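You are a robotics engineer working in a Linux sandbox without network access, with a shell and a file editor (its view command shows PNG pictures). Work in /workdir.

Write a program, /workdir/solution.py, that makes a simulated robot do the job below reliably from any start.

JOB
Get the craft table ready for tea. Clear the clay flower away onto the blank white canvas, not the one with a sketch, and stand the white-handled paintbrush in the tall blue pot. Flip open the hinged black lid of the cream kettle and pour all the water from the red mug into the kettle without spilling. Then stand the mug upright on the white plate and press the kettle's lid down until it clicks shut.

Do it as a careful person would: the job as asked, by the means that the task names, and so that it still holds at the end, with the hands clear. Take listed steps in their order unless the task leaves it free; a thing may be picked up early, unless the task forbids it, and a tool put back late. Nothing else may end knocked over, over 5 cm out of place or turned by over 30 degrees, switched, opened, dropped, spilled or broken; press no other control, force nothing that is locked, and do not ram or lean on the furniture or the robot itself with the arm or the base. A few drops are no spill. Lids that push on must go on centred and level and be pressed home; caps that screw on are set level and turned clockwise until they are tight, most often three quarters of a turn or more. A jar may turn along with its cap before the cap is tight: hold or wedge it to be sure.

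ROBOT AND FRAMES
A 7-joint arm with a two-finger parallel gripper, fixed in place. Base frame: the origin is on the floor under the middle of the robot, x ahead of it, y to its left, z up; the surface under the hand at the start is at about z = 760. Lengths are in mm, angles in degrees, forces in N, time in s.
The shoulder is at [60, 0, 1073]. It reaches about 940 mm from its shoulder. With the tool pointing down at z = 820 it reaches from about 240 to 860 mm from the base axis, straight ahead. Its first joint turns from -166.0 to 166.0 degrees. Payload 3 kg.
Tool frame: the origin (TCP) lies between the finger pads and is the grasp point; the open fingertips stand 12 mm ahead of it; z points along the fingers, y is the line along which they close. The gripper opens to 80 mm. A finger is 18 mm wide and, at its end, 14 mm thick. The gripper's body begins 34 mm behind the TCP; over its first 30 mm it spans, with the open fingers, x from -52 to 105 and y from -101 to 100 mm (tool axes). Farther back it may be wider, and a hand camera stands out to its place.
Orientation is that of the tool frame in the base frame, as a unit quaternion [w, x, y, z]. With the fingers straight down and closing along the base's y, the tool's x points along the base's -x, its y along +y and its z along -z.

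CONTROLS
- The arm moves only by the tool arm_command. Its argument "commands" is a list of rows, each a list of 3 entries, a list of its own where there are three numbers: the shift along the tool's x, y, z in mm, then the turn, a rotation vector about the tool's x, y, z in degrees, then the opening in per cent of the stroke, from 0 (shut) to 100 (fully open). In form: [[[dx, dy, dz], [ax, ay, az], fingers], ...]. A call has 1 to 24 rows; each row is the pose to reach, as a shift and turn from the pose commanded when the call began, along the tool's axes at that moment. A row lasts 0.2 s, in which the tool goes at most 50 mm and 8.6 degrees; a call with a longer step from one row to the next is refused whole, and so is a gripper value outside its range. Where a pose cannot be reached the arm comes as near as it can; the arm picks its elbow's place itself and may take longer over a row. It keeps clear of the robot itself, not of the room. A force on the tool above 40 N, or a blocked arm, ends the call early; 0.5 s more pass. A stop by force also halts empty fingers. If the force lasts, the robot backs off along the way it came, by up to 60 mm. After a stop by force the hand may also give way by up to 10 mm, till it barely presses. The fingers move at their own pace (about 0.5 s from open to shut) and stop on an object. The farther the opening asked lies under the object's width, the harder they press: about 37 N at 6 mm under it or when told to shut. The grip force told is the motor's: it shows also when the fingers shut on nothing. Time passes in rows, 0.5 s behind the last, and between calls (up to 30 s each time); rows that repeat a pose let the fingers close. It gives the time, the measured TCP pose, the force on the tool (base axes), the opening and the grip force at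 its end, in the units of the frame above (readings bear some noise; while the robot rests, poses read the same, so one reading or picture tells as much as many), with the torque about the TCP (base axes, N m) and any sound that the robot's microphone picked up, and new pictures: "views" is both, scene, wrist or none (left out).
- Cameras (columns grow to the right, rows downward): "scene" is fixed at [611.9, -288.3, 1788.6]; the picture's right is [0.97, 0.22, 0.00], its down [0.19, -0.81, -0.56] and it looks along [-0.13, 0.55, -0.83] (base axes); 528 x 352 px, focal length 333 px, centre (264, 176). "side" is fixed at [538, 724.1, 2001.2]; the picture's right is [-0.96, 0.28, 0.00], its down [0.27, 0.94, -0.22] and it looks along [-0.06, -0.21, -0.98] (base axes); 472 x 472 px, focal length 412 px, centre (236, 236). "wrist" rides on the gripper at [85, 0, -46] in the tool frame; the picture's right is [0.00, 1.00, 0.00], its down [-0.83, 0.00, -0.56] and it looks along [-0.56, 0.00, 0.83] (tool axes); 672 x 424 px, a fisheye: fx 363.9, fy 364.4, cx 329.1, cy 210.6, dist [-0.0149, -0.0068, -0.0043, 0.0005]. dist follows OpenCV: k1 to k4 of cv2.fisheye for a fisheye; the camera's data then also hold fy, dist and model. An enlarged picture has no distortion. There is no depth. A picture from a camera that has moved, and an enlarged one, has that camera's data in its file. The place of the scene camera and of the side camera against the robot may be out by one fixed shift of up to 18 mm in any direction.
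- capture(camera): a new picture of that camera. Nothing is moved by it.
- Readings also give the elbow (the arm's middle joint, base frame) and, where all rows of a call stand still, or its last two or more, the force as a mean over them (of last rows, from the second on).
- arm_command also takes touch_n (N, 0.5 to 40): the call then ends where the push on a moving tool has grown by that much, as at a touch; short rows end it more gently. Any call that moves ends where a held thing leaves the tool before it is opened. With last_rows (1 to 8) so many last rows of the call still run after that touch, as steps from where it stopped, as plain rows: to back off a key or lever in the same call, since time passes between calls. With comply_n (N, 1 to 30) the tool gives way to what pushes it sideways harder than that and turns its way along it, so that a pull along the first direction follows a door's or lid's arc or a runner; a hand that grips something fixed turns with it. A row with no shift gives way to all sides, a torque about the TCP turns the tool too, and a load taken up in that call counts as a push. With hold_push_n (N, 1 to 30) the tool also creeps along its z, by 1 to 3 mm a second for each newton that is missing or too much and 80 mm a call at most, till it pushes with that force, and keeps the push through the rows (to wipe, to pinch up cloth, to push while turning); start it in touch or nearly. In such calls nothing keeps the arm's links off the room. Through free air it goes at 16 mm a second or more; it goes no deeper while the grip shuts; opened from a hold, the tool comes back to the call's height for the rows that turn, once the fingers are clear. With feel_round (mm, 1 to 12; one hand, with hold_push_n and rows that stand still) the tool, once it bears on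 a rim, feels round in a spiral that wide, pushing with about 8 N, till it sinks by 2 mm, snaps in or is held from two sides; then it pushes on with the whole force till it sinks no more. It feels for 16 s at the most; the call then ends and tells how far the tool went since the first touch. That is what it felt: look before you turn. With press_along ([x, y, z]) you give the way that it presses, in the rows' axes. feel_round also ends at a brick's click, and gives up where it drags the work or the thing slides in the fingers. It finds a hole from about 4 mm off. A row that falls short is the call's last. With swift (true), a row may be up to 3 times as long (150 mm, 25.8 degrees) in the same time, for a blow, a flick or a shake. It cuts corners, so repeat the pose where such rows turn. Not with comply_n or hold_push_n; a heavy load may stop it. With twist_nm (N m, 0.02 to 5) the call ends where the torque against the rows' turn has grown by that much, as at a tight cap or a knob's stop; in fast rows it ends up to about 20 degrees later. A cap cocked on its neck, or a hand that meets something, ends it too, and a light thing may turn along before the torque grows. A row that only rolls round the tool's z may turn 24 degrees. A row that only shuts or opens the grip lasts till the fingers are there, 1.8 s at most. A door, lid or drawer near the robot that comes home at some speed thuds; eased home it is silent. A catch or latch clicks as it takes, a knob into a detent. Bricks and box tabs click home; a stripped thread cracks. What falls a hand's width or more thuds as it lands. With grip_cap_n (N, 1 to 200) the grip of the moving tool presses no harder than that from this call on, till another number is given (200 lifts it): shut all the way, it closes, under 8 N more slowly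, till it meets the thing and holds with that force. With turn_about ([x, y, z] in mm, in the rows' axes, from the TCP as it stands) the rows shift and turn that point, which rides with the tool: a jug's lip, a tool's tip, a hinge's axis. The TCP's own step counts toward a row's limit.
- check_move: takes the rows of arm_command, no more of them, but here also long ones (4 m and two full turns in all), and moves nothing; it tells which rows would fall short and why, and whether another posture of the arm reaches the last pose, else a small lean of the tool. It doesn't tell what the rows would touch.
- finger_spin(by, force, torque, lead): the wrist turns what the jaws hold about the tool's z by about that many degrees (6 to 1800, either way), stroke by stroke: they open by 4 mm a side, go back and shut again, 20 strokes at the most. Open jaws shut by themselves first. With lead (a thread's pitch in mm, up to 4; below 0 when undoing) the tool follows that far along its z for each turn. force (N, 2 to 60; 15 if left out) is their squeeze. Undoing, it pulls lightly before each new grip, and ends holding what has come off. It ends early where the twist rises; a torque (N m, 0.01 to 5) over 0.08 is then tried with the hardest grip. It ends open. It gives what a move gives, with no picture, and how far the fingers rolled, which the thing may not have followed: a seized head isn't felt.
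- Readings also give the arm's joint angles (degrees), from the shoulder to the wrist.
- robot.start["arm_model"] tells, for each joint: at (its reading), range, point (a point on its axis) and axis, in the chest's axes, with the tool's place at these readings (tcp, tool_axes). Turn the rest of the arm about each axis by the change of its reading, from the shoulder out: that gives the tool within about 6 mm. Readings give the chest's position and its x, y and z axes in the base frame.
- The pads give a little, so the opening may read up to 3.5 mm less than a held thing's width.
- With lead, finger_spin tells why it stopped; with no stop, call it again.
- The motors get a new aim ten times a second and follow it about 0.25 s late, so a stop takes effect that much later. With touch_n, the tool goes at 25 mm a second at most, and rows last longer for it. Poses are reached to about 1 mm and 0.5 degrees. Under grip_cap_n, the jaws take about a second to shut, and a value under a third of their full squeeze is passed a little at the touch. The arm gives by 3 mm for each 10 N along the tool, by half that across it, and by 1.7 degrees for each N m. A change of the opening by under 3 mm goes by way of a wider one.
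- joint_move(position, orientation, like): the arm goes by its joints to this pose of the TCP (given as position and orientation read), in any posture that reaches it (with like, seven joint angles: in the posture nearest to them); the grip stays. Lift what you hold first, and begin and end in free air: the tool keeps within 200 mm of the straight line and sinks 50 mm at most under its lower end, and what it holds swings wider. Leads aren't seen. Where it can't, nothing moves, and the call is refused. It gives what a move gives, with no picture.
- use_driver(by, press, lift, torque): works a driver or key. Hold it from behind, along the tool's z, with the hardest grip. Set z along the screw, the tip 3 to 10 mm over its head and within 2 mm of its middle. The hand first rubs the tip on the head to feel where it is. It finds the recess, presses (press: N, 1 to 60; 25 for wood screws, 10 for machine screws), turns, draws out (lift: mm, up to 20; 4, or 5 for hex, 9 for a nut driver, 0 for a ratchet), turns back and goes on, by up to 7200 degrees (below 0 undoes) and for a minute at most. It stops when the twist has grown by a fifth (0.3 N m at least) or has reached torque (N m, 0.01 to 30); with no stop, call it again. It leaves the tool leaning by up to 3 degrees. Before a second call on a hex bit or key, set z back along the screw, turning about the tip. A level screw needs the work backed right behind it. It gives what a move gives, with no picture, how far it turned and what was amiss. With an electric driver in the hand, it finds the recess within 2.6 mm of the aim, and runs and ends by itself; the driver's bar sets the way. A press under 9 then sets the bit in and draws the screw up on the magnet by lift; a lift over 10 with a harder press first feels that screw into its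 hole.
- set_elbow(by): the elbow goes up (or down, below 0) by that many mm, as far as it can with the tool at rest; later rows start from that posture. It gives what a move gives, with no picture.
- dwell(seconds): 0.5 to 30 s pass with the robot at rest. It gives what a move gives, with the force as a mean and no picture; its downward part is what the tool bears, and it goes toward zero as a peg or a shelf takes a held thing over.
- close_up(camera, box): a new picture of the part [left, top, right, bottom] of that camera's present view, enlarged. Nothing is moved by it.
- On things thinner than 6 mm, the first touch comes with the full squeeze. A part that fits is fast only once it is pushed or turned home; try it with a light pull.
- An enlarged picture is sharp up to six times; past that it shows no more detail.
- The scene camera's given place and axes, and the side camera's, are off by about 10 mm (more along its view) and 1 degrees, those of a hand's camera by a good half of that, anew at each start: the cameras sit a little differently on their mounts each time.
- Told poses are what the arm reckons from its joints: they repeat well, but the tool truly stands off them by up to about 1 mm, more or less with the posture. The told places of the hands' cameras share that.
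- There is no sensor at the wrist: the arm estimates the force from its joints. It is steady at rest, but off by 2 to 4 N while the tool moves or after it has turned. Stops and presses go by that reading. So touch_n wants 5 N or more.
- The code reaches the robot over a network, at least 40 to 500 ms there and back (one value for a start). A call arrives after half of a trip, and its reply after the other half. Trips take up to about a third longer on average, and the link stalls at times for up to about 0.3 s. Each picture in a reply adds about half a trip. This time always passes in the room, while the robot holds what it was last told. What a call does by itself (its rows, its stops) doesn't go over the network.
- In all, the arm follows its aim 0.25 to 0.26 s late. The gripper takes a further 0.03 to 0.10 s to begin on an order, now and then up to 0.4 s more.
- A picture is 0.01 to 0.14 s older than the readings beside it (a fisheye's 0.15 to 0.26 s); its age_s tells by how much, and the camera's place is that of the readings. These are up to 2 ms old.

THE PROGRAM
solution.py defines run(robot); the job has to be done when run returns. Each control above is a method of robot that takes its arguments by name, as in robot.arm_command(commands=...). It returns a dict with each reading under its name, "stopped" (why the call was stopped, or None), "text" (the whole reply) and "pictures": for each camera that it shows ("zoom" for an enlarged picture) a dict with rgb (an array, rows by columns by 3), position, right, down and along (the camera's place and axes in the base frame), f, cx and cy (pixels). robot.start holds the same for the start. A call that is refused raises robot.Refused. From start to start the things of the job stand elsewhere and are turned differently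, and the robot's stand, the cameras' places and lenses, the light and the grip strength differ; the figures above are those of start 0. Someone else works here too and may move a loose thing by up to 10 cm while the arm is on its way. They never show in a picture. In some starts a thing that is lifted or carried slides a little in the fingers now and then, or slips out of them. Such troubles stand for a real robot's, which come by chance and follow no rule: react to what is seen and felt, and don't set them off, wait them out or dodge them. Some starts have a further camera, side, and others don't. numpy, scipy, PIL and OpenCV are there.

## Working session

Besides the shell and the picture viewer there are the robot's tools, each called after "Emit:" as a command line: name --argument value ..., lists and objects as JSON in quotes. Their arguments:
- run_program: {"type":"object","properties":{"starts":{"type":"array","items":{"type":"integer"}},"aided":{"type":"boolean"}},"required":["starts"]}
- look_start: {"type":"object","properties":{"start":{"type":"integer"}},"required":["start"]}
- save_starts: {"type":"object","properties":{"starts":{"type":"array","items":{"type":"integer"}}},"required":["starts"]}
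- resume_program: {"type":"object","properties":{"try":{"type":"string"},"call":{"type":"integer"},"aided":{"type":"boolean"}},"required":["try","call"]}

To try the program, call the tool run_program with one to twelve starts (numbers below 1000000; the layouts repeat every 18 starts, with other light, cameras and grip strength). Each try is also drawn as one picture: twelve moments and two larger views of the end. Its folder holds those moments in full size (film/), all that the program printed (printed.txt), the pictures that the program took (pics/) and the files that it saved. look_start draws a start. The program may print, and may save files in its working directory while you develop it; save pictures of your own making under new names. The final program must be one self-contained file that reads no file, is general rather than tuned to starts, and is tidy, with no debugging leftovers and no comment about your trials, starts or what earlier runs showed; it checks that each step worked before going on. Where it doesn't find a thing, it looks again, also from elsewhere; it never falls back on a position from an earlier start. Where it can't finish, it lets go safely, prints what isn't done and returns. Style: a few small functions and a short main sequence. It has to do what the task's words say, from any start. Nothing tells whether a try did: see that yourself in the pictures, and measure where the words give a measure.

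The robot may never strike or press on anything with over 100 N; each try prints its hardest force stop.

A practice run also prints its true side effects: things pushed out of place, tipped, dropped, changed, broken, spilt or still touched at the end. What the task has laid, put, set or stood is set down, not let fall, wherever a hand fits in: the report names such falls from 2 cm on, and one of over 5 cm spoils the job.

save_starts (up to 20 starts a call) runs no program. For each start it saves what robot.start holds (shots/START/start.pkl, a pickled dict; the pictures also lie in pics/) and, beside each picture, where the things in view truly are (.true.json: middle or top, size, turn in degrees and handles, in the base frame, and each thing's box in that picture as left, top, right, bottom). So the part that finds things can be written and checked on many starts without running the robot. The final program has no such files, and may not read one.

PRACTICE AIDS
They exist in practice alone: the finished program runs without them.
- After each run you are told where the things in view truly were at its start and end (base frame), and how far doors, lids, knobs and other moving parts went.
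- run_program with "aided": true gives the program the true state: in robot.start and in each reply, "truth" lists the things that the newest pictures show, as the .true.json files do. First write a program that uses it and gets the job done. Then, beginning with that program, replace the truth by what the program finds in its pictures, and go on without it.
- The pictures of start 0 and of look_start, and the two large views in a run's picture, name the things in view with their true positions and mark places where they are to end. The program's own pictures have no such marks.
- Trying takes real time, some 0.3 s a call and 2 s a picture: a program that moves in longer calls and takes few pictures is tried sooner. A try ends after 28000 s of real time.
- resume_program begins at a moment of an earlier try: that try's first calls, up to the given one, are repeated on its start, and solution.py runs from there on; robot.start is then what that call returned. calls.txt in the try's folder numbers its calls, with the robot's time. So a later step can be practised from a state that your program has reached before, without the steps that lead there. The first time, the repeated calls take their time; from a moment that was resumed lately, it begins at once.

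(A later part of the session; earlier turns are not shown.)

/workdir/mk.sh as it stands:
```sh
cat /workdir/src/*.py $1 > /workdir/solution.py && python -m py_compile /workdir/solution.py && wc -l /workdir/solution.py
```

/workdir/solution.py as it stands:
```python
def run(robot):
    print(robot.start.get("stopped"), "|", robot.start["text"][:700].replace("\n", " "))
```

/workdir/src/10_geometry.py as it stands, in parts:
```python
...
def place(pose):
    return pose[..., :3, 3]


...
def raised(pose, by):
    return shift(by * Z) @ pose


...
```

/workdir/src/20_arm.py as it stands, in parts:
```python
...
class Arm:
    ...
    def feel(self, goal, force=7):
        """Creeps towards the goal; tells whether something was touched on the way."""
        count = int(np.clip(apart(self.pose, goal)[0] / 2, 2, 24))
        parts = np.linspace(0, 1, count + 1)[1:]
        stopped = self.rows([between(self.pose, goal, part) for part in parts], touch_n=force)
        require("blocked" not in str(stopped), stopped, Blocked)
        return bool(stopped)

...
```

Emit:
resume_program --try "046_start176" --call 331

```text
start 176: the program ran to its end; ended at 575 s after 0 calls; force stops 1, the hardest at 40 N; side effects: mug is still touched; picture: runs/047_start176/film.png
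truly, at the start (base frame, mm): clay flower middle [699.0, 331.0, 789.0], turned -180.0 degrees; blank canvas middle [660.0, 2.0, 768.0], turned -25.0 degrees; flat paintbrush middle [566.0, 269.0, 772.0], turned -141.0 degrees; brush pot top [931.0, 38.0, 764.0], turned 97.0 degrees; kettle lid middle [326.0, 363.0, 959.0], turned to -0.0 degrees (shut 0.0, open 82.0); mug middle [458.0, 110.0, 807.0], turned 114.0 degrees; kettle middle [327.0, 391.0, 858.0], turned 88.0 degrees; side plate middle [338.0, 775.0, 770.0], turned 47.0 degrees
truly, at the end (base frame, mm): clay flower middle [641.0, 0.0, 794.0], turned -136.0 degrees; blank canvas middle [660.0, 2.0, 768.0], turned -25.0 degrees; flat paintbrush middle [942.0, 20.0, 845.0], turned -52.0 degrees; kettle lid middle [328.0, 413.0, 1016.0], turned to 81.9 degrees (shut 0.0, open 82.0); mug middle [328.0, 762.0, 814.0], turned -115.0 degrees; kettle middle [327.0, 391.0, 858.0], turned 88.0 degrees; side plate middle [338.0, 775.0, 770.0], turned 47.0 degrees; tea biscuit middle [674.0, 738.0, 792.0], turned 177.0 degrees; tea biscuit middle [681.0, 723.0, 790.0], turned 177.0 degrees; tea biscuit middle [693.0, 746.0, 789.0], turned 177.0 degrees; water pot middle [643.0, 584.0, 800.0], turned -180.0 degrees; grape middle [691.0, 691.0, 785.0], turned -180.0 degrees; kettle switch middle [425.0, 412.0, 782.0], turned to 0.0 degrees (shut 0.0, open 14.0); tea biscuit middle [705.0, 759.0, 788.0], turned 177.0 degrees; tea biscuit middle [713.0, 804.0, 786.0], turned 178.0 degrees; tea biscuit middle [716.0, 773.0, 787.0], turned 177.0 degrees
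truly, parts that move: kettle lid turns from 0 (shut) to 82 (open) degrees: -0 at the start, -0 to 82 on the way, 81.9 at the end; kettle switch turns from 0 (shut) to 14 (open) degrees: -0 at the start, -0 to -0 on the way, 0 at the end; silver bottle flip lid turns from 0 (shut) to 150 (open) degrees: -0 at the start, -0 to -0 on the way, -0 at the end; dryer switch turns from -10 (shut) to 10 (open) degrees: -10 at the start, -10 to -10 on the way, -10 at the end; ivory bottle flip lid turns from 0 (shut) to 150 (open) degrees: -0 at the start, -0 to -0 on the way, -0 at the end; dryer heat dial turns from -50 (shut) to 50 (open) degrees: -50 at the start, -50 to -50 on the way, -50 at the end; stone taupe bottle flip lid turns from 0 (shut) to 150 (open) degrees: -0 at the start, -0 to -0 on the way, -0 at the end; slate grey bottle flip lid turns from 0 (shut) to 150 (open) degrees: 0 at the start, 0 to 0 on the way, 0 at the end
stopped in row 16: the force on the tool changed by as much as was asked; the commanded pose now lies on the row's line, as far along as the tool got | time: 575.0 position: [303.8, 794.0, 837.5] orientation: [0.168, -0.493, 0.848, 0.095] contact_force: [0.7, 0.1, -1.2] moment: [-0.03, -0.1, -0.01] gripper_width: 5.8 finger_force: 40.9 joint angles: [74.0, 60.0, -0.9, 66.4, -8.4, 32.1, 19.6] elbow: [147.9, 302.0, 1158.8] joints allow a turn about the tool's z of: [120.0, -250.0] chest position: [-0.0, -0.2, 1072.8] chest axes: [[1.0, 0.0, 0.0], [0.0, 1.0, 0.0], [0.0, 0.0, 1.0]] stops so far: 1, the hardest at 40 N stopped in row 16: the force on the tool changed by as much as was asked; the commanded pose now lies on the row's line, as far along as the tool got
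```

Emit:
resume_program --try "046_start176" --call 182

```text
start 176: the program ran to its end; ended at 299 s after 0 calls; force stops 1, the hardest at 40 N; side effects: brush flat is still touched; picture: runs/048_start176/film.png
truly, at the start (base frame, mm): clay flower middle [699.0, 331.0, 789.0], turned -180.0 degrees; blank canvas middle [660.0, 2.0, 768.0], turned -25.0 degrees; flat paintbrush middle [566.0, 269.0, 772.0], turned -141.0 degrees; brush pot top [931.0, 38.0, 764.0], turned 97.0 degrees; kettle lid middle [326.0, 363.0, 959.0], turned to -0.0 degrees (shut 0.0, open 82.0); mug middle [458.0, 110.0, 807.0], turned 114.0 degrees; kettle middle [327.0, 391.0, 858.0], turned 88.0 degrees; side plate middle [338.0, 775.0, 770.0], turned 47.0 degrees
truly, at the end (base frame, mm): clay flower middle [641.0, 0.0, 794.0], turned -136.0 degrees; blank canvas middle [660.0, 2.0, 768.0], turned -25.0 degrees; flat paintbrush middle [941.0, 28.0, 854.0], turned -50.0 degrees; brush pot top [931.0, 38.0, 764.0], turned 97.0 degrees; kettle lid middle [326.0, 363.0, 959.0], turned to -0.0 degrees (shut 0.0, open 82.0); mug middle [458.0, 110.0, 807.0], turned 114.0 degrees; kettle middle [327.0, 391.0, 858.0], turned 88.0 degrees; side plate middle [338.0, 775.0, 770.0], turned 47.0 degrees; brush pot middle [931.0, 38.0, 808.0], turned 97.0 degrees; dryer switch middle [864.0, -109.0, 993.0], turned to -10.0 degrees (shut -10.0, open 10.0); slate grey bottle flip lid middle [929.0, 306.0, 789.0], turned to 0.0 degrees (shut 0.0, open 150.0); ivory bottle flip lid middle [847.0, 312.0, 872.0], turned to -0.0 degrees (shut 0.0, open 150.0); paint cap middle [924.0, 317.0, 789.0], turned -156.0 degrees; ivory paint bottle middle [848.0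, 312.0, 819.0], turned 180.0 degrees; silver bottle flip lid middle [771.0, 320.0, 872.0], turned to -0.0 degrees (shut 0.0, open 150.0); silver paint bottle middle [771.0, 320.0, 819.0], turned 180.0 degrees
truly, parts that move: kettle lid turns from 0 (shut) to 82 (open) degrees: -0 at the start, -0 to -0 on the way, -0 at the end; kettle switch turns from 0 (shut) to 14 (open) degrees: -0 at the start, -0 to -0 on the way, -0 at the end; silver bottle flip lid turns from 0 (shut) to 150 (open) degrees: -0 at the start, -0 to -0 on the way, -0 at the end; dryer switch turns from -10 (shut) to 10 (open) degrees: -10 at the start, -10 to -10 on the way, -10 at the end; ivory bottle flip lid turns from 0 (shut) to 150 (open) degrees: -0 at the start, -0 to -0 on the way, -0 at the end; dryer heat dial turns from -50 (shut) to 50 (open) degrees: -50 at the start, -50 to -50 on the way, -50 at the end; stone taupe bottle flip lid turns from 0 (shut) to 150 (open) degrees: -0 at the start, -0 to -0 on the way, -0 at the end; slate grey bottle flip lid turns from 0 (shut) to 150 (open) degrees: 0 at the start, 0 to 0 on the way, 0 at the end
stopped in row 23: the force on the tool changed by as much as was asked; the commanded pose now lies on the row's line, as far along as the tool got | time: 299.0 position: [937.4, 31.6, 874.1] orientation: [0.485, 0.343, 0.776, -0.212] contact_force: [1.2, -0.6, 0.6] moment: [-0.03, 0.0, 0.06] gripper_width: 5.9 finger_force: 40.9 joint angles: [30.5, 81.3, -51.6, 50.4, -18.9, 34.1, 91.6] elbow: [368.9, 107.0, 1069.8] joints allow a turn about the tool's z of: [30.0, -310.0] chest position: [-0.0, -0.2, 1072.8] chest axes: [[1.0, 0.0, 0.0], [0.0, 1.0, 0.0], [0.0, 0.0, 1.0]] stops so far: 1, the hardest at 40 N stopped in row 23: the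 force on the tool changed by as much as was asked; the commanded pose now lies on the row's line, as far along as the tool got
```

```bash
cd /workdir; cat > dev/t65.py <<'E'
def run(robot):
    print('before:', 'stops so far' in robot.start['text'], robot.start['position'])
    arm=Arm(robot); arm.opening=0
    pose=arm.pose.copy(); pose[:3,3]=(937.4,31.6,874.1)
    print(arm.feel(raised(pose,16),6), place(arm.pose))
    print(arm.feel(raised(pose,-12),6), place(arm.pose))
E
cat src/10*.py src/20*.py dev/t65.py > solution.py
```

```text
(no output)
```

Emit:
resume_program --try "046_start176" --call 181

```text
start 176: the program ran to its end; ended at 301 s after 2 calls; force stops 1, the hardest at 40 N; side effects: brush flat is still touched; picture: runs/049_start176/film.png
truly, at the start (base frame, mm): clay flower middle [699.0, 331.0, 789.0], turned -180.0 degrees; blank canvas middle [660.0, 2.0, 768.0], turned -25.0 degrees; flat paintbrush middle [566.0, 269.0, 772.0], turned -141.0 degrees; brush pot top [931.0, 38.0, 764.0], turned 97.0 degrees; kettle lid middle [326.0, 363.0, 959.0], turned to -0.0 degrees (shut 0.0, open 82.0); mug middle [458.0, 110.0, 807.0], turned 114.0 degrees; kettle middle [327.0, 391.0, 858.0], turned 88.0 degrees; side plate middle [338.0, 775.0, 770.0], turned 47.0 degrees
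truly, at the end (base frame, mm): clay flower middle [641.0, 0.0, 794.0], turned -136.0 degrees; blank canvas middle [660.0, 2.0, 768.0], turned -25.0 degrees; flat paintbrush middle [941.0, 28.0, 854.0], turned -49.0 degrees; brush pot top [931.0, 38.0, 764.0], turned 97.0 degrees; kettle lid middle [326.0, 363.0, 959.0], turned to -0.0 degrees (shut 0.0, open 82.0); mug middle [458.0, 110.0, 807.0], turned 114.0 degrees; kettle middle [327.0, 391.0, 858.0], turned 88.0 degrees; side plate middle [338.0, 775.0, 770.0], turned 47.0 degrees; brush pot middle [931.0, 38.0, 808.0], turned 97.0 degrees; dryer switch middle [864.0, -109.0, 993.0], turned to -10.0 degrees (shut -10.0, open 10.0); slate grey bottle flip lid middle [929.0, 306.0, 789.0], turned to 0.0 degrees (shut 0.0, open 150.0); ivory bottle flip lid middle [847.0, 312.0, 872.0], turned to -0.0 degrees (shut 0.0, open 150.0); paint cap middle [924.0, 317.0, 789.0], turned -156.0 degrees; ivory paint bottle middle [848.0, 312.0, 819.0], turned 180.0 degrees; silver bottle flip lid middle [771.0, 320.0, 872.0], turned to -0.0 degrees (shut 0.0, open 150.0); silver paint bottle middle [771.0, 320.0, 819.0], turned 180.0 degrees
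truly, parts that move: kettle lid turns from 0 (shut) to 82 (open) degrees: -0 at the start, -0 to -0 on the way, -0 at the end; kettle switch turns from 0 (shut) to 14 (open) degrees: -0 at the start, -0 to -0 on the way, -0 at the end; silver bottle flip lid turns from 0 (shut) to 150 (open) degrees: -0 at the start, -0 to -0 on the way, -0 at the end; dryer switch turns from -10 (shut) to 10 (open) degrees: -10 at the start, -10 to -10 on the way, -10 at the end; ivory bottle flip lid turns from 0 (shut) to 150 (open) degrees: -0 at the start, -0 to -0 on the way, -0 at the end; dryer heat dial turns from -50 (shut) to 50 (open) degrees: -50 at the start, -50 to -50 on the way, -50 at the end; stone taupe bottle flip lid turns from 0 (shut) to 150 (open) degrees: -0 at the start, -0 to -0 on the way, -0 at the end; slate grey bottle flip lid turns from 0 (shut) to 150 (open) degrees: 0 at the start, 0 to 0 on the way, 0 at the end
before: False [944.9, 21.7, 987.6]
False [937.4  32.3 889.8]
True [937.7  31.7 874. ]
```

```bash
cd /workdir; sh mk.sh; cmp solution.py runs/046_start185/solution.py && cmp solution.py runs/045_start162/solution.py && echo identical to the tested file; grep -n -i -E "truth|debug|pickle|imwrite|np\.(load|save)|[^_]open\(" solution.py; grep -n "print(" solution.py; grep -n "#" solution.py | grep -v -- "-----"; tail -12 solution.py
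```

```text
1403 /workdir/solution.py
identical to the tested file
1391:            print(f"Setback while trying to {step.__doc__}: {trouble}")
1403:        print("Not done:", "; ".join(step.__doc__ for step in steps))
813:# What is in the hand: its pose there, balls that cover it, a free line of sight past it, and if it has to stay level.
816:# The grip, the fingers' opening and the camera's view at the moment when the thing was taken.
            troubles.append(trouble)
    return False


def run(robot):
    work = Workplace(robot)
    steps = [Workplace.take_stock, clear_flower, stand_brush, open_lid, pour_water, stand_mug, shut_lid]
    while steps and attempt(steps[0], work):
        steps.pop(0)
    if steps:
        attempt(put_back, work)
        print("Not done:", "; ".join(step.__doc__ for step in steps))
```

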